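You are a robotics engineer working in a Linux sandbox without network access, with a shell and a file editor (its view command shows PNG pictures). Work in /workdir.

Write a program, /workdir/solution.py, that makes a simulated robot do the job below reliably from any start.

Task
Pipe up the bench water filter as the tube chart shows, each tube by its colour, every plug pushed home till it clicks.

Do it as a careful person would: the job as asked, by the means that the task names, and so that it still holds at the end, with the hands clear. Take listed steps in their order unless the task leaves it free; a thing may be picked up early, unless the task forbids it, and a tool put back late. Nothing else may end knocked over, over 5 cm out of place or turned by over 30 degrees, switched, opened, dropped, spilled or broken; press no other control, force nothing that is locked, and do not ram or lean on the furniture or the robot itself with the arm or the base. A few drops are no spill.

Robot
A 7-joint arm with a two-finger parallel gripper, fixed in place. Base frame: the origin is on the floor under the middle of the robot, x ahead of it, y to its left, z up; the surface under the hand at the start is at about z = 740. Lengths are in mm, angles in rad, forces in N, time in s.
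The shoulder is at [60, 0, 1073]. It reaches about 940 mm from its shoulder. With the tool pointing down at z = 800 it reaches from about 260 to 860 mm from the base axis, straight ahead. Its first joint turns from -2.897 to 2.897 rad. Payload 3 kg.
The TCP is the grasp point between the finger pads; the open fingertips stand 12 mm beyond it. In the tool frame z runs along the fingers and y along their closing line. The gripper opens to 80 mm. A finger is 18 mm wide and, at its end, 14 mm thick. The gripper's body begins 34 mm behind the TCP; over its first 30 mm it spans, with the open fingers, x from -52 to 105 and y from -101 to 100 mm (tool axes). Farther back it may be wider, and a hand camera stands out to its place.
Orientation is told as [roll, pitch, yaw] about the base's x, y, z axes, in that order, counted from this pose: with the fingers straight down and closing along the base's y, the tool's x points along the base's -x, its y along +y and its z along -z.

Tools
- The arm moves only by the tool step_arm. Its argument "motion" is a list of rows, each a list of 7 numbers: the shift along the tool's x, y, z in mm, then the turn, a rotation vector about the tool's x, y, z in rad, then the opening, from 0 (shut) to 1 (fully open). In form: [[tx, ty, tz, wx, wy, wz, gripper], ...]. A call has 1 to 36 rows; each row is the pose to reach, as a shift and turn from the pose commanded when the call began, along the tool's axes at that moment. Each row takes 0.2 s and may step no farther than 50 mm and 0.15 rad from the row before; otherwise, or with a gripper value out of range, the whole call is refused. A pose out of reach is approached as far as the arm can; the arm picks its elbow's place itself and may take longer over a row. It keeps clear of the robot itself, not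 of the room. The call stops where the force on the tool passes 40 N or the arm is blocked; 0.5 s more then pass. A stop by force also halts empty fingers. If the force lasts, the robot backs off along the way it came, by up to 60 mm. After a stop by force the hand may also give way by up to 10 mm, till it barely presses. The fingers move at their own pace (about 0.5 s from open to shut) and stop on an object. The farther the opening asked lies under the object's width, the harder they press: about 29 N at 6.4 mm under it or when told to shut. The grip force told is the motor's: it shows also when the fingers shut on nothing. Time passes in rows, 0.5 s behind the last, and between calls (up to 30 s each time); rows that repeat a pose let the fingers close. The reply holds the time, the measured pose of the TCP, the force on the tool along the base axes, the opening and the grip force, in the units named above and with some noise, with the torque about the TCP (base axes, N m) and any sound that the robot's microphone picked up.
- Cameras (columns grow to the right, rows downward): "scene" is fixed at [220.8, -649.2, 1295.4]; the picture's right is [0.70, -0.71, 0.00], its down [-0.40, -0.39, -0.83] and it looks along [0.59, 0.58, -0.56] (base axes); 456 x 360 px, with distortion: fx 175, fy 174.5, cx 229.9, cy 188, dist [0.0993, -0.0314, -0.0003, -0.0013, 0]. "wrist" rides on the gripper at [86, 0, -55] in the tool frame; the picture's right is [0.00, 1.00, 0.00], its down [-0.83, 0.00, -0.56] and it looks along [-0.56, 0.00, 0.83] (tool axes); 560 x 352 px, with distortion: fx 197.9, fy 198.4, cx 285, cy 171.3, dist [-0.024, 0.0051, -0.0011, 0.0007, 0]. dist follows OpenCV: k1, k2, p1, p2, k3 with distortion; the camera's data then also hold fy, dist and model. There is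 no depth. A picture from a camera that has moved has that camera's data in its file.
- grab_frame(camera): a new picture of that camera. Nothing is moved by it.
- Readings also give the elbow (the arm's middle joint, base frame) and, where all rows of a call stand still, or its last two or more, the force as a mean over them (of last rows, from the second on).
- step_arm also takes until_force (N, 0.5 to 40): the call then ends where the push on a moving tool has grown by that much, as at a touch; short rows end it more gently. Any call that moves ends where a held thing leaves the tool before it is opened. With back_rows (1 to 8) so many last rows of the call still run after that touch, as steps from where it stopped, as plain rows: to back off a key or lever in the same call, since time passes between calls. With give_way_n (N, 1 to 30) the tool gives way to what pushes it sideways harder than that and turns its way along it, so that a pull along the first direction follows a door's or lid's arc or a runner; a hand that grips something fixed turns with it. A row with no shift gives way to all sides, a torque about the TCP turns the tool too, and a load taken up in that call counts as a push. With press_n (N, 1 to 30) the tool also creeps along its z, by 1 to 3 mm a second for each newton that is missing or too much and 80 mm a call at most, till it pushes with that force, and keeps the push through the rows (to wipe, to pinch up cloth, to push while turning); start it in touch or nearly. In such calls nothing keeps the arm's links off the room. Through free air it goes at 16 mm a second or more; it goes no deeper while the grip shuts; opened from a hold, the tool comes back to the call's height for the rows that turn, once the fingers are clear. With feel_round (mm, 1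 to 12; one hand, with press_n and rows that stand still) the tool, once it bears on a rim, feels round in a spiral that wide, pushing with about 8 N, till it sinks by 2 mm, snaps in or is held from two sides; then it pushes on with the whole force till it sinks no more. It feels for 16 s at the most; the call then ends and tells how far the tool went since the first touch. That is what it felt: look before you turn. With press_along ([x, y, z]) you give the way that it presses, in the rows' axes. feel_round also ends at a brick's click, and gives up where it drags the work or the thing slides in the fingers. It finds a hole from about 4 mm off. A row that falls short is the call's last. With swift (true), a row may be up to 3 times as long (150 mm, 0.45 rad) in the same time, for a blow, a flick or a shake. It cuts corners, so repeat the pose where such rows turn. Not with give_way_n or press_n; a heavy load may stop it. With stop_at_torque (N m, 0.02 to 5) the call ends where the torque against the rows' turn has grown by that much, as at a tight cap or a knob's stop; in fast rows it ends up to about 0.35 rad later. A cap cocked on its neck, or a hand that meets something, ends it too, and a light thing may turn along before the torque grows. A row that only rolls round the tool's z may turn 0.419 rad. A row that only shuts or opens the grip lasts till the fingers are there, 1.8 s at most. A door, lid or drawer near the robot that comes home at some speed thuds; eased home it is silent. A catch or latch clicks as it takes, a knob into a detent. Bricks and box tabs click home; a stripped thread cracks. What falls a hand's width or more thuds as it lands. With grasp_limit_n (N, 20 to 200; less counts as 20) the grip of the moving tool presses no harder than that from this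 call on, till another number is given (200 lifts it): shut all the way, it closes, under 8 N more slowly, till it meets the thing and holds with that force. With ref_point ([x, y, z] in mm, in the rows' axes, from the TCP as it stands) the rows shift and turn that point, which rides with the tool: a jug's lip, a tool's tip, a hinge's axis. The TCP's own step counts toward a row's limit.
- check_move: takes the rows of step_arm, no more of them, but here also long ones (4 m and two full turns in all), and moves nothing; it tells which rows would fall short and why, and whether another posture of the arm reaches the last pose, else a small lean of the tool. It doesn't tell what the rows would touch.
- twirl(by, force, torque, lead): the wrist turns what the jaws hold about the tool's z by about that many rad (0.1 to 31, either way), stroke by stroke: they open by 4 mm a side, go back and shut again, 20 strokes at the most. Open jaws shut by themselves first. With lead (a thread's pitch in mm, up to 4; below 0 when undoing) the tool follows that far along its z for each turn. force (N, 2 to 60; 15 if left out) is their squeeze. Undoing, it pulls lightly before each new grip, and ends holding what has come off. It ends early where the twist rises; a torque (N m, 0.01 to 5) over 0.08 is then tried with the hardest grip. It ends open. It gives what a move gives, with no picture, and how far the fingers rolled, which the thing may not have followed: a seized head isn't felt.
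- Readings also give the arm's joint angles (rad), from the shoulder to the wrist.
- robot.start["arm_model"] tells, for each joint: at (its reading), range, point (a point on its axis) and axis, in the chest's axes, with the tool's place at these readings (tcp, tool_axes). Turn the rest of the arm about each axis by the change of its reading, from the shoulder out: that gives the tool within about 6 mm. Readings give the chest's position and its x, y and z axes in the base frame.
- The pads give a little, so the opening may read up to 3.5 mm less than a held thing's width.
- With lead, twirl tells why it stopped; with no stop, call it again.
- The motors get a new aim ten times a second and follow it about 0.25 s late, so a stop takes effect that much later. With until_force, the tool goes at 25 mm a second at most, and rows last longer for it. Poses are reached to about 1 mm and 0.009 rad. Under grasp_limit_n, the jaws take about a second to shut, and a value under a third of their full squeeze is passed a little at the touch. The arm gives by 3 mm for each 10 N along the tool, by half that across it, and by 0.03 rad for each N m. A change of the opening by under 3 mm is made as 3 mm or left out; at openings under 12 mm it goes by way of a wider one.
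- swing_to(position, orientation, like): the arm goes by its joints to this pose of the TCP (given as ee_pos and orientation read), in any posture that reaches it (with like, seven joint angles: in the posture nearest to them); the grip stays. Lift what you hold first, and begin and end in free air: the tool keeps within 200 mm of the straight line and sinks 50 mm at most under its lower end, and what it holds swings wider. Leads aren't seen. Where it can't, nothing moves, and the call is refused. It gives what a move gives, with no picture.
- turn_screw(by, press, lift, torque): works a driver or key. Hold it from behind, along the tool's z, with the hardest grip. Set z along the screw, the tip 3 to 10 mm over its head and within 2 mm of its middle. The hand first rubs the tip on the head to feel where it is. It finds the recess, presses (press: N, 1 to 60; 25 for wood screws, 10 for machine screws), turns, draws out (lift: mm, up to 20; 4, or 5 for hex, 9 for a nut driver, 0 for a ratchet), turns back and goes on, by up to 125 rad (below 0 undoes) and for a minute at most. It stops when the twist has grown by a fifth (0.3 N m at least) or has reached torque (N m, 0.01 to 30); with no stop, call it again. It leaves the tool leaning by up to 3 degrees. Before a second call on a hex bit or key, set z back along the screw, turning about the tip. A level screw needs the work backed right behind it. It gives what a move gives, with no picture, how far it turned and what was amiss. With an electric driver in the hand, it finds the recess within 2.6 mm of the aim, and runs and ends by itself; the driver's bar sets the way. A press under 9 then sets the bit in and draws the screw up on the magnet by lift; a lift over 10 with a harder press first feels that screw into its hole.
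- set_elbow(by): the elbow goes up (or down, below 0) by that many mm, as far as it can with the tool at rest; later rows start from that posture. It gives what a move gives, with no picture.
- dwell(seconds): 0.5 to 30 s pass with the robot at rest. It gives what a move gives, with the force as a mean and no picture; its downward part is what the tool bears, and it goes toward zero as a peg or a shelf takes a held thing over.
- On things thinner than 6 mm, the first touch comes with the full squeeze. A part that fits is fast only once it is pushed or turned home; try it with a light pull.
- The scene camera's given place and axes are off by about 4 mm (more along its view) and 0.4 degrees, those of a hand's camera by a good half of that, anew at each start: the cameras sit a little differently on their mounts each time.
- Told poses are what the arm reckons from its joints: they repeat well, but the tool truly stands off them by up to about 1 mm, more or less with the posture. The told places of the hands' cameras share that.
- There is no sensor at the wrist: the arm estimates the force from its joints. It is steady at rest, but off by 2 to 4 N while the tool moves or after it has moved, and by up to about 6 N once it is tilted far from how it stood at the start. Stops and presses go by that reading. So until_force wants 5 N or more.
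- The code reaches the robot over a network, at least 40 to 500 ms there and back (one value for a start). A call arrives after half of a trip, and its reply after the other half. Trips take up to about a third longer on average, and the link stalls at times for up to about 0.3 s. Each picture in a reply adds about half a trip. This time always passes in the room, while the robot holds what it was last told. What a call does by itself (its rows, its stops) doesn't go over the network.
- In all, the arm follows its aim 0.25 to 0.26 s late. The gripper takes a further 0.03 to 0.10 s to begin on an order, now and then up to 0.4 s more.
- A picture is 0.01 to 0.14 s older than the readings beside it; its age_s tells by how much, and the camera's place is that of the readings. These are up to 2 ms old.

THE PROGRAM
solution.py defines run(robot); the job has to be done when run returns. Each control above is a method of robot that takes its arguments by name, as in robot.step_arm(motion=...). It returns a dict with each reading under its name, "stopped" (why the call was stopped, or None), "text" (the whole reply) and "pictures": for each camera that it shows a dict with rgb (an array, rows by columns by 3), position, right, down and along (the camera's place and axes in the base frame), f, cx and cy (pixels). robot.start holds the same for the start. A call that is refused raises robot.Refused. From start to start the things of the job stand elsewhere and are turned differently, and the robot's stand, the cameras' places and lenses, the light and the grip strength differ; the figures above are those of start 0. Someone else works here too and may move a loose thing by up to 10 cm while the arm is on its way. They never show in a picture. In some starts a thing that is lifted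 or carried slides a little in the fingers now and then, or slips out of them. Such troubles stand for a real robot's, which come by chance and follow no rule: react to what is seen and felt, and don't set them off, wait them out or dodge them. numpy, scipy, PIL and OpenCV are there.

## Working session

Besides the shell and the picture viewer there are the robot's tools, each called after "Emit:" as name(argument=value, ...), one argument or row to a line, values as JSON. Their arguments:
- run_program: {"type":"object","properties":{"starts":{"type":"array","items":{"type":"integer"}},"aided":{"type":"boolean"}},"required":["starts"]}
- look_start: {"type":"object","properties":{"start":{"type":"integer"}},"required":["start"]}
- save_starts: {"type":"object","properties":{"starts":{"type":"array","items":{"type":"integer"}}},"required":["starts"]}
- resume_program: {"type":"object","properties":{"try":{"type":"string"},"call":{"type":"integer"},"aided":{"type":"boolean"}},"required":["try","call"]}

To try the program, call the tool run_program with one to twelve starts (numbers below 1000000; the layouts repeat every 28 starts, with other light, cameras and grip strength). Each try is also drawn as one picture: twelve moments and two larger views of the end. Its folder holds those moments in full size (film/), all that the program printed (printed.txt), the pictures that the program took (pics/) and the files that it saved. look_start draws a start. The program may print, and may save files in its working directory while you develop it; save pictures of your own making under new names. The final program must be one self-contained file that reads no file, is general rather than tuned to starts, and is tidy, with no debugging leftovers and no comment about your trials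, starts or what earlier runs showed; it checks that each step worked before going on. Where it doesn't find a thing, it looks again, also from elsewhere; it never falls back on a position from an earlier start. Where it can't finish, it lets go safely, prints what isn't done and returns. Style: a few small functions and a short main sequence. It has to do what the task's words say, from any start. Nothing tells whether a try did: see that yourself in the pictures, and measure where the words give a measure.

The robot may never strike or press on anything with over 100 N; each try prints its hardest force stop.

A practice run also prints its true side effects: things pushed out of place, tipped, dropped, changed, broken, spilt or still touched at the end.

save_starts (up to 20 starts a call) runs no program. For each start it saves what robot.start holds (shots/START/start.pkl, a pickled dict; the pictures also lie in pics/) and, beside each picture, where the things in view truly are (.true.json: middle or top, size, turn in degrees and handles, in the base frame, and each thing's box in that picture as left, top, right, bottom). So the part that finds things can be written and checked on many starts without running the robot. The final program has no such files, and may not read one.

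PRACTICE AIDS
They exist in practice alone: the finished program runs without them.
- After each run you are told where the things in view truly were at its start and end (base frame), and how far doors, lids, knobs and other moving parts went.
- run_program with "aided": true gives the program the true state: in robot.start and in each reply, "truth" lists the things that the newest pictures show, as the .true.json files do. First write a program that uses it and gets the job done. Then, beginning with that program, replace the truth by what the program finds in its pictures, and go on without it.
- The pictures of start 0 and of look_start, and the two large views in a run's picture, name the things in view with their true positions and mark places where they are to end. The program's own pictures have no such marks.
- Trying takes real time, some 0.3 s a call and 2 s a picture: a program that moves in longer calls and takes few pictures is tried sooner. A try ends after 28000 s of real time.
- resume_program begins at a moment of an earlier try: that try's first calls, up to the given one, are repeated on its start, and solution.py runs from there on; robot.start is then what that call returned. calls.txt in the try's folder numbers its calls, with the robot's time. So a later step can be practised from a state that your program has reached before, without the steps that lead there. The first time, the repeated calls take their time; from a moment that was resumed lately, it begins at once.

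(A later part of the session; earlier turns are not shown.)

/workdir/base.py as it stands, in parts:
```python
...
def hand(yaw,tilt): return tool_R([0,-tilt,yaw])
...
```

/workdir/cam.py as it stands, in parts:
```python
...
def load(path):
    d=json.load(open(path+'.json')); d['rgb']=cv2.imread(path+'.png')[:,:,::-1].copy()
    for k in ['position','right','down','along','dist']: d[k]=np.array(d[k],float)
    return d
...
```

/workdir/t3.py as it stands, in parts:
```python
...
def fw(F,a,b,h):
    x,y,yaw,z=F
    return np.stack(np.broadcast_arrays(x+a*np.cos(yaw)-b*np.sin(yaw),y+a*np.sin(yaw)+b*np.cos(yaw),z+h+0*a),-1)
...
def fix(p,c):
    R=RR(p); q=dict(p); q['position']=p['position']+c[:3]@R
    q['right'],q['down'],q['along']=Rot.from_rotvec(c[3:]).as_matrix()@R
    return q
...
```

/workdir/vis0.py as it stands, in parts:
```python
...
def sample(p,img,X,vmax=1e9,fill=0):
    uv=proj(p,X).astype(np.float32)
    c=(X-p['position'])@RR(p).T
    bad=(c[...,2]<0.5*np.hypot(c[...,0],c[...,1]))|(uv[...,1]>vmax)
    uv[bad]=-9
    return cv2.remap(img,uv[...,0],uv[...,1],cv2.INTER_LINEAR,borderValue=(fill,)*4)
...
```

View /workdir/tmp/m.png

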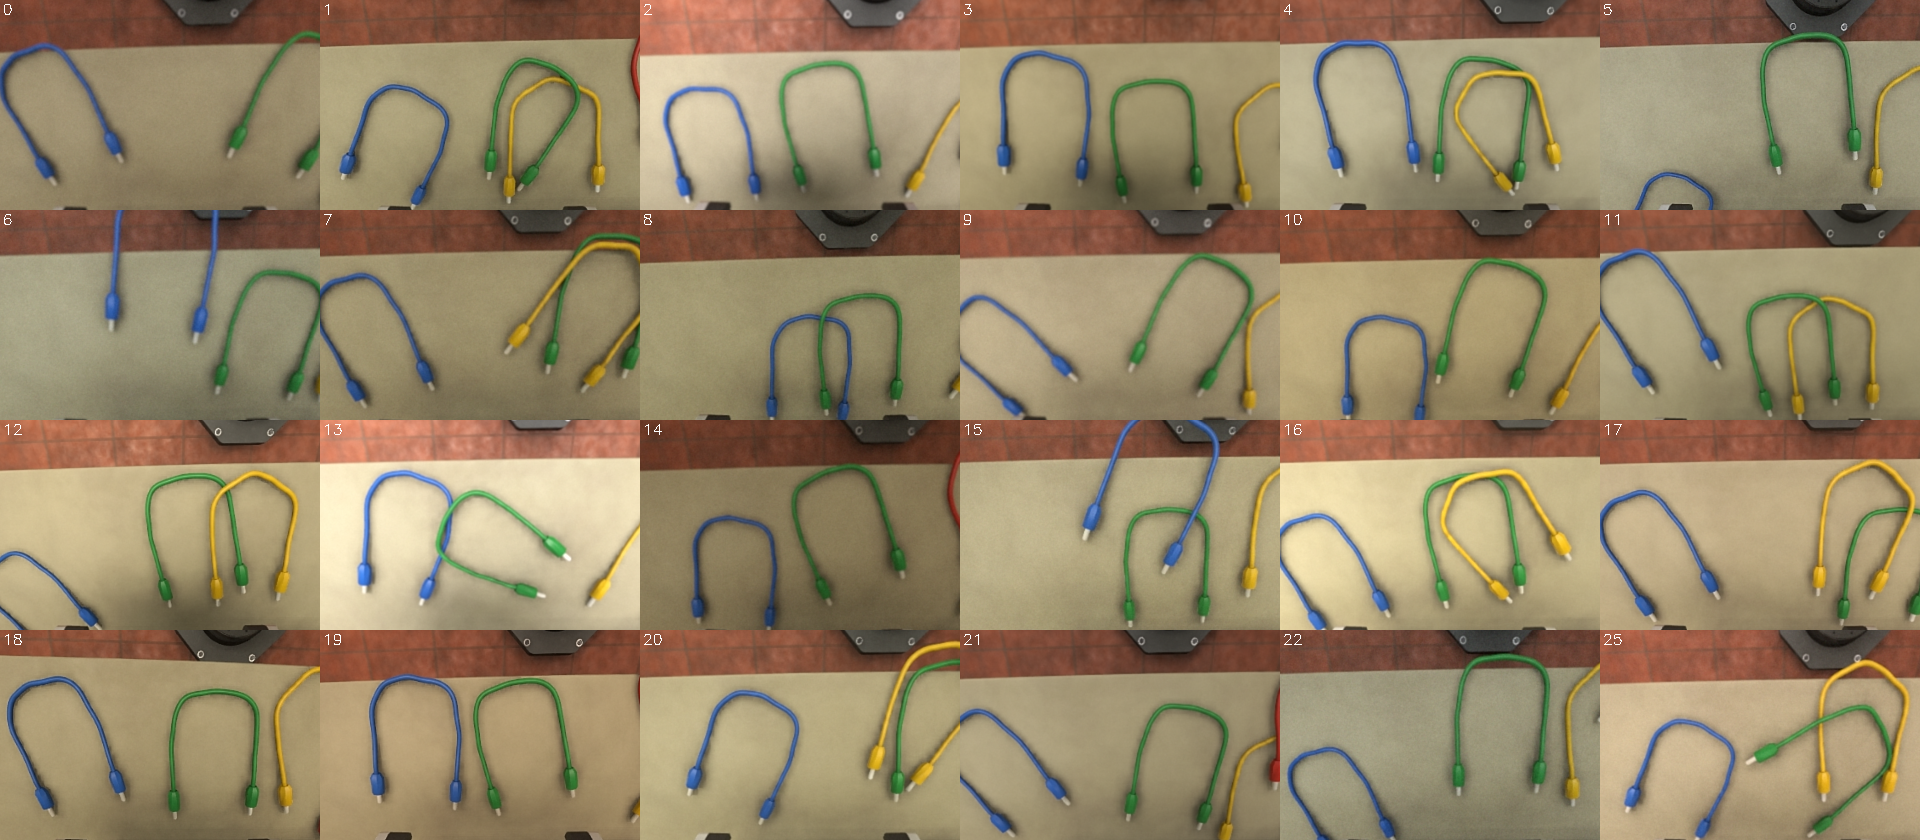

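```bash
cd /workdir; cat > t6.py <<'E'
import pickle,cv2,numpy as np
from t3 import *
res=pickle.load(open('tmp/res.pkl','rb'))
out={}
for s,(F,c,f) in res.items():
    S=pickle.load(open(f,'rb'))
    for n in ['t1','t2']:
        p=fix(S[n],c); L=np.log(p['rgb'].astype(np.float32)+6)
        a,b=np.meshgrid(np.arange(-240,-20,10.),np.arange(-300,300,10.))
        T=sample(p,L,fw(F,a,b,0),222,np.nan).reshape(-1,3); T=np.nanmedian(T,0)
        def add(k,X):
            v=sample(p,L,X[None],222,np.nan)[0]; v=v[~np.isnan(v[:,0])]
            for x in v: out.setdefault(k,[]).append([x[0]-x[1],x[1]-x[2],(x-T)[0]-(x-T)[1],(x-T)[1]-(x-T)[2],(x-T)[2],(x-T).mean()])
        add('table',fw(F,a,b,0).reshape(-1,3)[::7])
        add('floor',fw(F,-300+0*b[:,0],b[:,0],0))
        for t in p['truth']:
            if 'plug' in t['name']:
                y=np.radians(t['yaw']+90); d=np.array([np.cos(y),np.sin(y),0])
                add(t['name'],np.array(t['centre'])+np.arange(-12,6,3)[:,None]*d)
                add('stem',np.array(t['centre'])+np.arange(16,21,2)[:,None]*d)
for k,v in out.items():
    print(k.ljust(18),*[str(np.round(np.percentile(np.array(v)[:,i],[2,25,50,75,98]),2)) for i in range(6)],sep='\n   ')
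E
python t6.py
```

```text
table             
   [-0.46  0.06  0.08  0.1   0.33]
   [0.07 0.22 0.26 0.29 0.97]
   [-0.54 -0.01 -0.    0.    0.22]
   [-0.17 -0.01 -0.    0.01  0.71]
   [-1.11 -0.14 -0.    0.06  0.17]
   [-0.79 -0.14 -0.01  0.05  0.14]
floor             
   [-0.01  0.42  0.48  0.52  0.63]
   [0.03 0.21 0.27 0.31 0.37]
   [-0.06  0.34  0.4   0.44  0.52]
   [-0.18 -0.01  0.02  0.05  0.09]
   [-1.79 -0.77 -0.67 -0.57 -0.3 ]
   [-1.71 -0.65 -0.54 -0.44 -0.19]
red tube plug     
   [0.81 1.09 1.17 1.22 1.3 ]
   [0.13 0.23 0.28 0.33 0.42]
   [0.73 1.01 1.08 1.13 1.21]
   [-0.12 -0.02  0.03  0.07  0.13]
   [-1.49 -1.29 -1.18 -1.01 -0.51]
   [-1.03 -0.88 -0.79 -0.67 -0.32]
stem              
   [-0.    0.04  0.06  0.08  0.13]
   [0.08 0.13 0.16 0.19 0.27]
   [-0.07 -0.03 -0.03 -0.02  0.02]
   [-0.14 -0.11 -0.09 -0.07  0.01]
   [-0.38  0.01  0.14  0.23  0.39]
   [-0.39 -0.05  0.07  0.16  0.3 ]
yellow tube plug  
   [0.17 0.22 0.23 0.26 0.31]
   [1.07 1.45 1.59 1.71 1.99]
   [0.12 0.14 0.15 0.16 0.18]
   [0.82 1.22 1.34 1.45 1.71]
   [-1.94 -1.57 -1.43 -1.25 -0.7 ]
   [-0.8  -0.56 -0.47 -0.37 -0.12]
green tube plug   
   [-0.94 -0.86 -0.82 -0.75 -0.54]
   [0.54 0.69 0.75 0.79 0.85]
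   [-1.01 -0.94 -0.9  -0.85 -0.65]
   [0.3  0.45 0.5  0.52 0.58]
   [-1.08 -0.83 -0.74 -0.64 -0.38]
   [-1.04 -0.79 -0.71 -0.63 -0.4 ]
blue tube plug    
   [-0.65 -0.54 -0.49 -0.43 -0.24]
   [-0.59 -0.52 -0.5  -0.47 -0.35]
   [-0.73 -0.63 -0.58 -0.52 -0.33]
   [-0.81 -0.78 -0.76 -0.73 -0.61]
   [-0.02  0.17  0.23  0.3   0.43]
   [-0.69 -0.53 -0.47 -0.38 -0.13]
```

```bash
cd /workdir; mkdir -p src; cat > src/see.py <<'E'
import copy

import cv2
import numpy as np
from scipy.optimize import least_squares
from scipy.spatial.transform import Rotation

UP = np.array([0.0, 0.0, 1.0])
TABLE_Z = 740.0
PORT_Y = np.array([200.0, 137, 83, 27, -27, -83, -137, -200])
PORT_Z = 40.0
PLUG_RADIUS = 8.0
PLUG_BODY = [(-21, 4.5), (-14, 8.2), (9, 8.2)]
PLUG_TUBE = [(-34, 3.2), (-21, 3.2)]
PLUG_STEM = [(9, 3.2), (23, 3.2)]
HUES = {"red": (1.08, 0.03), "yellow": (0.15, 1.2), "green": (-0.9, 0.5), "blue": (-0.58, -0.76)}


def ramp(value, low, high):
    return np.clip((value - low) / (high - low), 0, 1)


def points(x, y, z):
    return np.stack(np.broadcast_arrays(x, y, z), -1).astype(float)


def turn_about_z(angle):
    return Rotation.from_euler("z", angle).as_matrix()


def colour_maps(rgb):
    """How fully each pixel shows each tube colour, from 0 to 1, whatever the light."""
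    chroma = -np.diff(np.log(rgb.astype(np.float32) + 6), axis=2)
    plain = np.linalg.norm(chroma - (0.08, 0.22), axis=2) < 0.2
    chroma -= np.median(chroma[plain], axis=0)
    maps = {}
    for colour, (p, q) in HUES.items():
        along = chroma @ np.float32([p, q]) / (p * p + q * q)
        across = chroma @ np.float32([-q, p]) / (p * p + q * q)
        maps[colour] = ramp(along, 0.12, 0.75) * ramp(abs(across) / np.maximum(along, 0.1), 0.75, 0.4)
    return maps


class View:
    """A wrist picture with the place of its camera."""

    def __init__(self, picture):
        self.rgb = picture["rgb"]
        self.maps = colour_maps(self.rgb)
        self.grey = self.rgb.astype(np.float32).mean(2)
        self.white = np.log(self.rgb.min(2).astype(np.float32) + 6)
        self.position = np.array(picture["position"], float)
        self.axes = np.array([picture[name] for name in ("right", "down", "along")], float)
        self.focal = np.array([picture["f"], picture.get("fy", picture["f"])])
        self.centre = np.array([picture["cx"], picture["cy"]])
        self.dist = picture.get("dist", np.zeros(5))
        self.last_row = 222

    def placed(self, bench, mount):
        """The same picture in the frame bench = (x, y, z, yaw), with the camera's mounting error taken out."""
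        view, axes = copy.copy(self), turn_about_z(bench[3])
        view.position = (self.position + mount[:3] @ self.axes - bench[:3]) @ axes
        view.axes = Rotation.from_rotvec(mount[3:]).as_matrix() @ self.axes @ axes
        return view

    def project(self, spots):
        local = (spots - self.position) @ self.axes.T
        depth = np.maximum(local[..., 2], 0.4 * np.hypot(local[..., 0], local[..., 1]))
        x, y = local[..., 0] / depth, local[..., 1] / depth
        k1, k2, p1, p2, k3 = self.dist
        r2 = x * x + y * y
        radial = 1 + r2 * (k1 + r2 * (k2 + r2 * k3))
        bent = [x * radial + 2 * p1 * x * y + p2 * (r2 + 2 * x * x), y * radial + 2 * p2 * x * y + p1 * (r2 + 2 * y * y)]
        return np.stack(bent, -1) * self.focal + self.centre

    def sample(self, image, spots):
        """The image at these places; NaN where they are out of view or behind the hand."""
        pixels = self.project(spots).astype(np.float32).reshape(-1, spots.shape[-2], 2)
        seen = cv2.remap(image[:self.last_row], pixels, None, cv2.INTER_LINEAR, borderValue=np.nan)
        return seen.reshape(spots.shape[:-1])


def plug_axes(plug):
    """Columns: forward, left and up of a plug (x, y, z, yaw, pitch)."""
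    return Rotation.from_euler("ZY", [plug[3], -plug[4]]).as_matrix()


def rings(profile):
    angles = np.linspace(0, 2 * np.pi, 12, endpoint=False)
    return np.vstack([points(s, r * np.cos(angles), r * np.sin(angles)) for s, r in profile])


BODY, TUBE, STEM = rings(PLUG_BODY), rings(PLUG_TUBE), rings(PLUG_STEM)


def outline_distance(view, plug, part, pixels):
    """How far each pixel lies outside the outline of a convex part of the plug."""
    corners = view.project(plug[:3] + part @ plug_axes(plug).T)
    hull = corners[cv2.convexHull(corners.astype(np.float32), returnPoints=False)[:, 0]]
    edges = np.roll(hull, -1, 0) - hull
    normals = edges[:, ::-1] * (1, -1) / np.linalg.norm(edges, axis=1, keepdims=True)
    return (pixels @ normals.T - (hull * normals).sum(1)).max(1)


def fit_plug(views, colour, guess, spread):
    """Lay the plug's outline on its colour in all views. Gives its pose and the share of it that disagrees."""
    patches = []
    for view in views:
        middle = view.project(guess[:3])
        scale = view.focal[0] / ((guess[:3] - view.position) @ view.axes[2])
        reach = np.arange(-int(45 * scale), int(45 * scale) + 1)
        pixels = np.stack(np.meshgrid(reach, reach), -1).reshape(-1, 2) + middle.astype(int)
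        pixels = pixels[((pixels >= 0) & (pixels < (view.rgb.shape[1], view.last_row))).all(1)]
        pixels = pixels[outline_distance(view, guess, BODY, pixels) < 7 * scale + 1]
        if len(pixels) > 30:
            seen = {name: image[pixels[:, 1], pixels[:, 0]] for name, image in view.maps.items()}
            hidden = np.max([value for name, value in seen.items() if name != colour], 0)
            patches.append((view, pixels, seen[colour], ramp(hidden, 0.5, 0.1)))
    if not patches:
        return guess, 1.0

    def drawn(view, plug, pixels):
        gap = np.minimum(*[outline_distance(view, plug, part, pixels) for part in (BODY, TUBE)])
        return 0.5 - 0.5 * np.tanh(gap / 1.2)

    def misfit(plug):
        errors = [(drawn(view, plug, pixels) - seen) * weight for view, pixels, seen, weight in patches]
        return np.concatenate(errors + [(plug - guess) / spread])

    fit = least_squares(misfit, guess, x_scale=[1, 1, 1, 0.07, 0.07], ftol=1e-3, max_nfev=20)
    area = sum((drawn(view, fit.x, pixels) * weight).sum() for view, pixels, _, weight in patches)
    return fit.x, 2 * fit.cost / (area + 1)


def plug_template(yaw, step):
    """Weights for a plan view: colour on the body and the tube, none round them, a pale stem ahead."""
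    span = np.arange(-36, 36.1, step)
    s = span[:, None] * np.cos(yaw) + span[None, :] * np.sin(yaw)
    t = abs(-span[:, None] * np.sin(yaw) + span[None, :] * np.cos(yaw))

    def band(s0, s1, t0, t1):
        weight = ramp(np.minimum(s - s0, s1 - s), -step / 2, step / 2) * ramp(np.minimum(t - t0, t1 - t), -step / 2, step / 2)
        return (weight / weight.sum()).astype(np.float32)

    colour = (band(-14, 8, 3, 7) + band(-32, 8, -9, 3)) / 2 - (band(-16, 10, 10, 15) + band(12, 22, -9, 9) + band(-34, -22, 6, 12)) / 3
    return colour, band(13, 22, -9, 2) - band(13, 22, 5, 9)


def plan(views, image_of, spots):
    """The mean of what the views show at these places."""
    layers = np.array([view.sample(image_of(view), spots) for view in views])
    return np.nansum(layers, 0) / np.maximum(np.isfinite(layers).sum(0), 1)


def find_plugs(views, colour, low, high, step=2.0):
    """The plugs of a colour that lie on the table between two corners, the likeliest first."""
    xs, ys = np.arange(low[0], high[0], step), np.arange(low[1], high[1], step)
    spots = points(xs[:, None], ys[None, :], PLUG_RADIUS)
    shown = plan(views, lambda view: view.maps[colour], spots).astype(np.float32)
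    white = plan(views, lambda view: view.white, spots).astype(np.float32)
    yaws = np.radians(np.arange(-180, 180, 10))
    scores = []
    for yaw in yaws:
        body, stem = plug_template(yaw, step)
        scores.append(cv2.filter2D(shown, -1, body) + np.clip(cv2.filter2D(white, -1, stem), 0, 0.25))
    best, heading = np.max(scores, 0), np.argmax(scores, 0)
    found = []
    for _ in range(4):
        i, j = np.unravel_index(best.argmax(), best.shape)
        if best[i, j] < 0.45:
            break
        guess = np.r_[spots[i, j], yaws[heading[i, j]], 0]
        plug, error = fit_plug(views, colour, guess, np.array([5, 5, 2, 0.3, 0.1]))
        found.append((plug, error, best[i, j]))
        best[np.linalg.norm(spots - spots[i, j], axis=2) < 15] = 0
    return found
E
cat > t7.py <<'E'
import pickle,sys,time; sys.path.insert(0,'src')
from see import *
res=pickle.load(open('tmp/res.pkl','rb'))
E=[];FP=[]
for s,(F,c,f) in res.items():
    S=pickle.load(open(f,'rb')); B=np.array([F[0],F[1],F[3],F[2]])
    V=[View(S[n]).placed(B,c) for n in ['t1','t2','v1']]
    t0=time.time()
    for col in HUES:
        T=[np.r_[(np.array(t['centre'])-B[:3])@turn_about_z(B[3]),np.radians(t['yaw']+90)-B[3],t['tilt']] for t in S['over']['truth'] if t['name']==col+' tube plug']
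        fd=find_plugs(V,col,(-290,-480),(100,480))
        used=set()
        for p,e,sc in fd:
            d=[np.linalg.norm(p[:2]-t[:2]) for t in T]; k=int(np.argmin(d))
            if d[k]<8 and k not in used:
                used.add(k); t=T[k]; dd=(p[:3]-t[:3])@turn_about_z(t[3])
                E.append([*dd,np.degrees((p[3]-t[3]+np.pi)%(2*np.pi)-np.pi),np.degrees(p[4]),t[4],e,sc,s])
            else: FP.append([e,sc,s,d[k]])
        for k,t in enumerate(T):
            if k not in used: print('miss',s,col,np.round(t,1))
    print(s,round(time.time()-t0,1),end='; ')
np.set_printoptions(suppress=True,precision=2,linewidth=150)
E=np.array(E);FP=np.array(FP)
print(np.percentile(E,[0,2,25,50,75,98,100],axis=0)); print(E[np.argsort(E[:,7])[:6]]); print(E[np.argsort(-E[:,6])[:6]]); print(len(FP),FP[np.argsort(-FP[:,1])[:8]],FP[np.argsort(FP[:,0])[:8]])
E
python t7.py
```

```text
0 2.0; 1 2.0; 2 1.9; 3 1.9; 4 2.1; 5 1.9; 6 2.1; 7 2.1; 8 2.0; 9 2.1; 10 1.9; 11 2.0; 12 1.9; 13 2.0; 14 2.1; 15 2.0; 16 2.0; 17 2.0; 18 1.9; 19 2.0; 20 2.0; 21 1.9; 22 1.9; 25 1.8; [[ -6.13  -5.41  -1.38 -15.25  -4.87  85.     0.01   0.85   0.  ]
 [ -5.62  -2.93  -0.59  -2.94  -4.12  86.     0.01   0.89   0.  ]
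 [ -3.89  -1.07   0.44  -0.75  -1.13  90.     0.01   1.06   6.  ]
 [ -2.33   0.18   0.68   0.21  -0.62  90.     0.01   1.13  11.  ]
 [ -1.18   1.19   1.03   0.96  -0.06  90.     0.02   1.17  17.  ]
 [  1.49   3.18   1.9    2.71   1.41  90.     0.03   1.19  25.  ]
 [  2.86   3.68   2.46  20.06   9.26  91.     0.03   1.21  25.  ]]
[[  2.33  -5.41  -0.65  20.06   9.26  90.     0.03   0.85  22.  ]
 [ -1.99  -0.2    1.47 -15.25  -4.8   90.     0.03   0.86  12.  ]
 [  2.11  -3.22   1.95  -1.78  -0.23  90.     0.01   0.88  16.  ]
 [ -2.26   1.88   1.67   3.27  -0.76  90.     0.03   0.89   5.  ]
 [  2.86  -1.63  -1.38  -1.47   0.55  90.     0.03   0.9    5.  ]
 [ -4.07   0.63   0.95   0.23   0.87  90.     0.02   0.91  11.  ]]
[[  2.33  -5.41  -0.65  20.06   9.26  90.     0.03   0.85  22.  ]
 [ -4.6    0.61   1.34   2.02   3.04  89.     0.03   1.15  13.  ]
 [ -1.99  -0.2    1.47 -15.25  -4.8   90.     0.03   0.86  12.  ]
 [ -4.73  -0.77   0.54   1.54   1.3   90.     0.03   1.19  25.  ]
 [ -2.26   1.88   1.67   3.27  -0.76  90.     0.03   0.89   5.  ]
 [ -1.36   1.8    1.01  -0.43  -3.27  86.     0.03   1.17  22.  ]]
195 [[  0.03   1.16  19.   111.46]
 [  0.08   1.     3.    10.8 ]
 [  0.09   1.    13.    10.52]
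 [  0.02   0.99  13.   108.9 ]
 [  0.19   0.99   1.    10.89]
 [  0.17   0.97   0.    12.68]
 [  0.07   0.97   4.    12.71]
 [  0.19   0.95  10.    14.09]] [[  0.02   0.99  13.   108.9 ]
 [  0.02   0.83  22.     0.74]
 [  0.03   1.16  19.   111.46]
 [  0.04   0.84  12.     7.82]
 [  0.07   0.87   5.     8.68]
 [  0.07   0.97   4.    12.71]
 [  0.08   0.82  18.    10.43]
 [  0.08   1.     3.    10.8 ]]
```

```bash
cd /workdir; cat > t8.py <<'E'
import pickle,sys,time; sys.path.insert(0,'src')
from see import *
res=pickle.load(open('tmp/res.pkl','rb'))
np.set_printoptions(suppress=True,precision=1,linewidth=150)
for s in (13,19):
    S=pickle.load(open(res[s][2],'rb'))
    print(s,[(t['name'][:3],t['centre']) for t in S['over']['truth'] if 'plug' in t['name']])
    print(s,[(t['name'][:3],t['centre']) for t in S['t1']['truth'] if 'plug' in t['name']])
def draw(im,v,p,k,col=(255,255,255)):
    for part in (BODY,TUBE,STEM):
        uv=(v.project(p[:3]+part@plug_axes(p).T)+.5)*k-.5
        cv2.polylines(im,[cv2.convexHull(np.round(uv).astype(np.int32))],True,col,1,cv2.LINE_AA)
tiles=[];D=[]
for s,(F,c,f) in res.items():
    S=pickle.load(open(f,'rb')); B=np.array([F[0],F[1],F[3],F[2]])
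    V=[View(S[n]).placed(B,c) for n in ['n1','n2','v2','v3','v1','t1','t2']]
    for t in S['n1']['truth']:
        if 'plug' not in t['name']: continue
        g=np.r_[(np.array(t['centre'])-B[:3])@turn_about_z(B[3]),np.radians(t['yaw']+90)-B[3],0]
        uv=V[0].project(g[:3])
        if not(60<uv[0]<500 and 50<uv[1]<180): continue
        p,e=fit_plug(V,t['name'].split()[0],g,np.array([5,5,2,.3,.1]))
        D.append(np.r_[(p[:3]-g[:3])@turn_about_z(g[3]),np.degrees(p[3:]-g[3:]),t['tilt']])
        if len(tiles)<12:
            k=4; im=cv2.resize(V[0].rgb[:,:,::-1],None,fx=k,fy=k,interpolation=cv2.INTER_CUBIC); draw(im,V[0],p,k)
            u,v=(uv*k).astype(int); tiles.append(im[v-200:v+200,u-200:u+200])
cv2.imwrite('tmp/m.png',np.vstack([np.hstack(tiles[i*4:i*4+4]) for i in range(3)]))
print(len(D)); print(np.percentile(D,[0,10,50,90,100],axis=0))
E
python t8.py
```

```text
13 [('red', [344.0, 528.0, 748.0]), ('yel', [429.0, 467.0, 748.0]), ('yel', [471.0, 365.0, 748.0]), ('gre', [470.0, 271.0, 748.0]), ('gre', [537.0, 293.0, 748.0]), ('blu', [641.0, 186.0, 748.0]), ('blu', [683.0, 111.0, 748.0])]
13 [('red', [281.0, 618.0, 748.0]), ('red', [344.0, 528.0, 748.0]), ('yel', [429.0, 467.0, 748.0]), ('yel', [471.0, 365.0, 748.0]), ('gre', [470.0, 271.0, 748.0]), ('gre', [537.0, 293.0, 748.0]), ('blu', [641.0, 186.0, 748.0]), ('blu', [683.0, 111.0, 748.0])]
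19 [('red', [373.0, 298.0, 748.0]), ('yel', [385.0, 447.0, 748.0]), ('yel', [431.0, 347.0, 748.0]), ('gre', [477.0, 235.0, 748.0]), ('gre', [572.0, 179.0, 748.0]), ('blu', [604.0, 131.0, 748.0]), ('blu', [671.0, 44.0, 748.0])]
19 [('red', [266.0, 330.0, 748.0]), ('red', [373.0, 298.0, 748.0]), ('yel', [385.0, 447.0, 748.0]), ('yel', [431.0, 347.0, 748.0]), ('gre', [477.0, 235.0, 748.0]), ('gre', [572.0, 179.0, 748.0]), ('blu', [604.0, 131.0, 748.0]), ('blu', [671.0, 44.0, 748.0])]
51
[[-5.7 -2.7 -0.5 -1.2 -1.6 88. ]
 [-4.2 -1.4  0.5 -0.7 -0.9 90. ]
 [-3.   0.5  1.  -0.  -0.1 90. ]
 [-0.6  1.9  1.7  0.6  0.3 90. ]
 [ 1.   3.2  2.4  0.9  2.6 90. ]]
```

View /workdir/tmp/m.png

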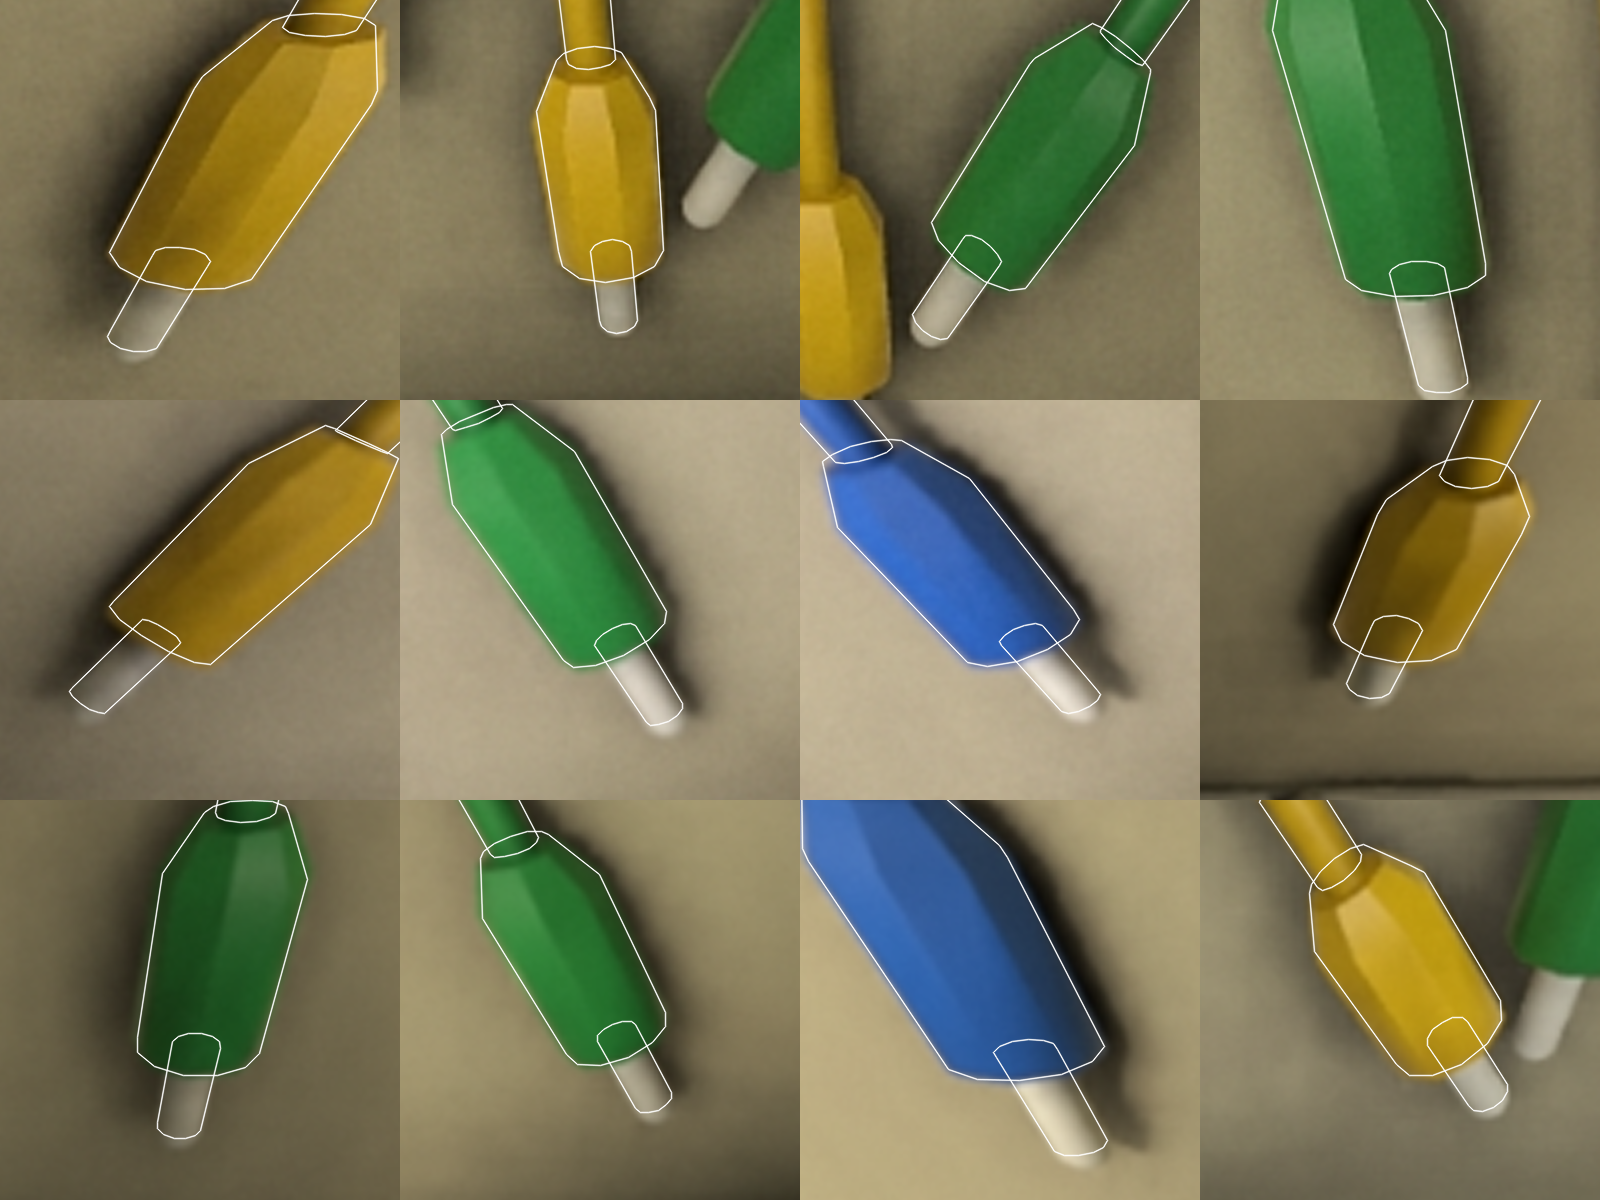

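```bash
cd /workdir; sed -i 's/PLUG_BODY = .*/PLUG_BODY = [(-21, 5.7), (-14, 8.2), (9, 8.2)]/' src/see.py; cat > src/bench.py <<'E'


def rough_bench(view, step=5.0):
    """The filter's frame (x, y, z, yaw), roughly, from its blue, white and black cartridges; None if unseen."""
    xs, ys = np.arange(-200, 1100, step), np.arange(-900, 900, step)
    spots = points(xs[:, None], ys[None, :], TABLE_Z + 55)
    light = view.grey / np.percentile(view.grey[:view.last_row], 65)
    plain = ramp(np.ptp(view.rgb, axis=2) / (view.rgb.max(2) + 5.0), 0.34, 0.24)
    images = view.maps["blue"], plain * ramp(light, 0.62, 0.42), plain * ramp(light, 0.85, 1.15)
    layers = [np.nan_to_num(view.sample(image.astype(np.float32), spots)) for image in images]
    span = np.arange(-54, 55) * step
    best, bench = 0.6, None
    for yaw in np.radians(np.arange(-100, 101, 3)):
        x, y, _ = np.moveaxis(points(span[:, None], span[None, :], 0) @ turn_about_z(yaw), -1, 0)

        def box(x0, x1, middle, half):
            inside = (x > x0) & (x < x1) & (abs(y - middle) < half)
            return inside / inside.sum()

        blue, black, white = (box(80, 185, middle, 20) for middle in (-110, 110, 0))
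        kernels = (blue - box(10, 60, -110, 40) - box(80, 185, -50, 15) - box(80, 185, -170, 15),
                   black - box(20, 60, 110, 40) - (box(80, 140, 170, 15) + white) / 2,
                   0.65 * white + (box(25, 60, 0, 220) - box(-80, -40, 0, 220) - box(85, 140, 0, 130)) / 2)
        matches = [np.clip(cv2.filter2D(layer, -1, kernel, borderType=0), 0, 1) for layer, kernel in zip(layers, kernels)]
        score = np.cbrt(np.prod(matches, 0))
        i, j = np.unravel_index(score.argmax(), score.shape)
        if score[i, j] > best:
            best, bench = score[i, j], np.array([xs[i], ys[j], TABLE_Z, yaw])
    return bench


def find_ports(view, window):
    """(port's place, pixel) for each empty port that is seen within so many mm of where it is expected."""
    span = np.arange(-14, 14.1, 0.5)
    radius = np.hypot(span[:, None], span[None, :])
    template = cv2.GaussianBlur(np.select([radius < 3.6, radius < 9.5], [0.15, 0.55], 1).astype(np.float32), (0, 0), 2)
    span = np.arange(-14 - window, 14.1 + window, 0.5)
    found = []
    for port in points(0, PORT_Y, PORT_Z):
        patch = view.sample(view.grey, port + points(0, span[:, None], span[None, :]))
        if np.isnan(patch).mean() > 0.2:
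            continue
        match = cv2.matchTemplate(np.nan_to_num(patch, nan=np.nanmedian(patch)), template, cv2.TM_CCOEFF_NORMED)
        if match.max() > 0.8:
            peak = np.clip(match - (match.max() - 0.06), 0, None)
            y, z = (np.indices(peak.shape) * peak).sum((1, 2)) / peak.sum() * 0.5 - window
            found.append((port, view.project(port + (0, y, z))))
    return found


def fit_bench(pictures, bench, mount, window):
    """Fit the filter's frame and the camera's mounting error to the ports; also tells how many ports agree."""
    sightings = [(picture, *seen) for picture in pictures for seen in find_ports(picture.placed(bench, mount), window)]

    def misfit(x):
        errors = [(picture.placed(x[:4], x[4:]).project(port) - pixel) / 0.3 for picture, port, pixel in sightings]
        return np.concatenate(errors + [x[2:3] - TABLE_Z, x[4:7] / 2, x[7:] / 0.004])

    fit = least_squares(misfit, np.r_[bench, mount], loss="soft_l1", x_scale=[1, 1, 1, 0.003] + [1] * 3 + [0.003] * 3)
    return fit.x[:4], fit.x[4:], int((np.hypot(*fit.fun[:-7].reshape(-1, 2).T) < 4).sum())


def read_chart(view):
    """The colour for each port from left to right, by lines scanned across the chart's eight leads; or None."""
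    names = list(HUES)
    maps = np.array([view.maps[name] for name in names])
    labels = np.where(maps.max(0) > 0.5, maps.argmax(0), -1)
    columns = np.arange(labels.shape[1])[::-1]
    votes = Counter()
    for slope in np.arange(-0.3, 0.31, 0.03):
        for row in range(20, 300):
            rows = np.clip(row + slope * (columns - view.centre[0]), 0, labels.shape[0] - 1).astype(int)
            line = labels[rows, columns]
            starts = np.r_[0, np.flatnonzero(np.diff(line)) + 1]
            runs = np.c_[line[starts], starts, np.diff(np.r_[starts, len(line)])]
            runs = runs[(runs[:, 0] >= 0) & (runs[:, 2] >= 2) & (runs[:, 2] <= 12)]
            for first in range(len(runs) - 7):
                leads, gaps = runs[first:first + 8, 0], np.diff(runs[first:first + 8, 1])
                if (np.bincount(leads, minlength=4) == 2).all() and gaps.max() < 2 * gaps.min():
                    votes[tuple(leads)] += 1
    ranked = votes.most_common(2) + [((), 0)] * 2
    return [names[k] for k in ranked[0][0]] if ranked[0][1] >= 10 + 3 * ranked[1][1] else None
E
sed -i 's/^import copy$/import copy\nfrom collections import Counter/' src/see.py
cat > t9.py <<'E'
import pickle,sys,time
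exec(open('src/see.py').read()+open('src/bench.py').read().replace('    ranked = votes','    print(votes.most_common(2)[1:], max(votes.values()),end=" ")\n    ranked = votes'))
res=pickle.load(open('tmp/res.pkl','rb'))
np.set_printoptions(suppress=True,precision=1,linewidth=150)
for s,(F,c,f) in res.items():
    S=pickle.load(open(f,'rb')); B=np.array([F[0],F[1],F[3],F[2]])
    t0=time.time()
    b=rough_bench(View(S['over'])); e0=(b[:3]-B[:3])@turn_about_z(B[3])
    P=[View(S[n]) for n in ['v1','v2','v3','n1','n2']]
    b,m,n1=fit_bench(P[:1],b,np.zeros(6),20)
    b,m,n=fit_bench(P,b,m,6)
    print(s,e0[:2],n1,n,b[:3]-B[:3],m[:3]-c[:3],end=' ')
    ch=read_chart(View(S['chart'])); print(ch and ''.join(x[0] for x in ch),round(time.time()-t0,1))
E
python t9.py
```

```text
0 [-1.9  2.6] 8 16 [ 0.1 -0.  -0.8] [-1.6 -0.1  0.1] [] 10 rygrygbb 1.2
1 [2.7 4. ] 8 18 [-0.1 -0.1 -1. ] [-0.5 -0.6  0.8] [] 99 rygrygbb 1.3
2 [-4.8  2.6] 8 16 [-0.4  0.3 -0.6] [ 0.8 -0.4 -0.1] [] 6 None 1.2
3 [-5.9  1. ] 8 18 [-0.3  0.1 -0.6] [ 1.3 -0.6  0.1] [] 5 None 1.2
4 [-1.8  2.4] 8 18 [ 0.2 -0.2 -0.6] [-0.8 -0.4  0.2] [] 24 rygrygbb 1.2
5 [-1.8  3.5] 8 18 [ 0.1 -0.2 -1.2] [-0.4 -0.6  0.8] [] 183 rygrygbb 1.2
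6 [1.8 1. ] 8 18 [-0.2 -0.   0. ] [ 0.3  0.2 -0.2] [] 6 None 1.2
7 [-0.3  1.1] 8 16 [ 0.  -0.1 -0. ] [-0.2  0.  -0.1] [] 12 rygrygbb 1.3
8 [-7.7  4.3] 8 17 [ 0.1 -0.1 -1.2] [-1.4 -1.2  0.6] [] 17 rygrygbb 1.3
9 [-0.  3.] 8 18 [-0.  -0.4 -0.4] [-1.3 -1.7  0.1] [] 9 None 1.2
10 [-3.2 -3.9] 8 16 [ 0.  -0.1 -0.4] [-0.1 -0.9 -0.1] [] 11 rygrygbb 1.1
11 [-0.5  5. ] 8 17 [-0.4  0.  -0.4] [ 0.2 -0.6  0.1] [] 11 rygrygbb 1.2
12 [-0.5 -5.8] 8 18 [ 0.  -0.1 -0.5] [-1.4 -0.7  0.3] [] 12 rygrygbb 1.1
13 [7.9 2.3] 8 16 [-0.3 -0.1 -0.1] [ 0.8 -0.4 -0.1] [] 8 None 1.2
14 [-2.8  4.4] 8 17 [-0.1 -0.  -0.3] [-0.7 -0.2 -0.4] [] 15 rygrygbb 1.1
15 [3.3 4.3] 8 17 [-0.3  0.1 -0.4] [ 0.9 -0.3  0.3] [] 16 rygrygbb 1.3
16 [ 0.9 -1.2] 8 18 [-0.2  0.2 -1.8] [ 1.  -0.9  1.4] [] 19 rygrygbb 1.2
17 [-0.6  1.1] 8 18 [-0.2 -0.1 -0.2] [ 0.4 -0.1  0. ] [] 55 rygrygbb 1.1
18 [-0.3 -5.4] 8 17 [ 0.  -0.1 -0.5] [-0.3 -0.5  0.3] [] 173 rygrygbb 1.1
19 [-3.5 -9.8] 8 18 [-0.  -0.  -0.8] [-0.1 -1.   0.5] [] 137 rygrygbb 1.2
20 [-6.3  3.7] 8 18 [-0.3  0.1 -0.6] [ 1.1 -1.1  0.1] [] 11 rygrygbb 1.2
21 [3.  3.1] 8 16 [-0.2 -0.3 -1.2] [-0.7 -1.4  0.6] [] 12 rygrygbb 1.2
22 [5.  4.5] 8 18 [-0.2  0.2 -0.7] [ 0.6 -0.6  0.4] [] 12 rygrygbb 1.2
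25 [-6.9 -1.6] 8 16 [-0.2 -0.1 -0.4] [-0.  -0.2  0.3] [] 9 None 1.3
```

```bash
cd /workdir; cat > t10.py <<'E'
import pickle,sys,time
exec(open('src/see.py').read()+open('src/bench.py').read())
res=pickle.load(open('tmp/res.pkl','rb'))
T=[]
for s in (3,6,5):
    v=View(pickle.load(open(res[s][2],'rb'))['chart'])
    cols=np.array([[0,0,255],[0,255,255],[0,255,0],[255,0,0]])
    im=np.clip(sum(v.maps[n][...,None]*c for n,c in zip(HUES,cols)),0,255).astype(np.uint8)
    T.append(np.hstack([v.rgb[:,:,::-1],im]))
cv2.imwrite('tmp/m.png',cv2.resize(np.vstack(T),None,fx=1.3,fy=1.3))
E
python t10.py
```

```text
(no output)
```

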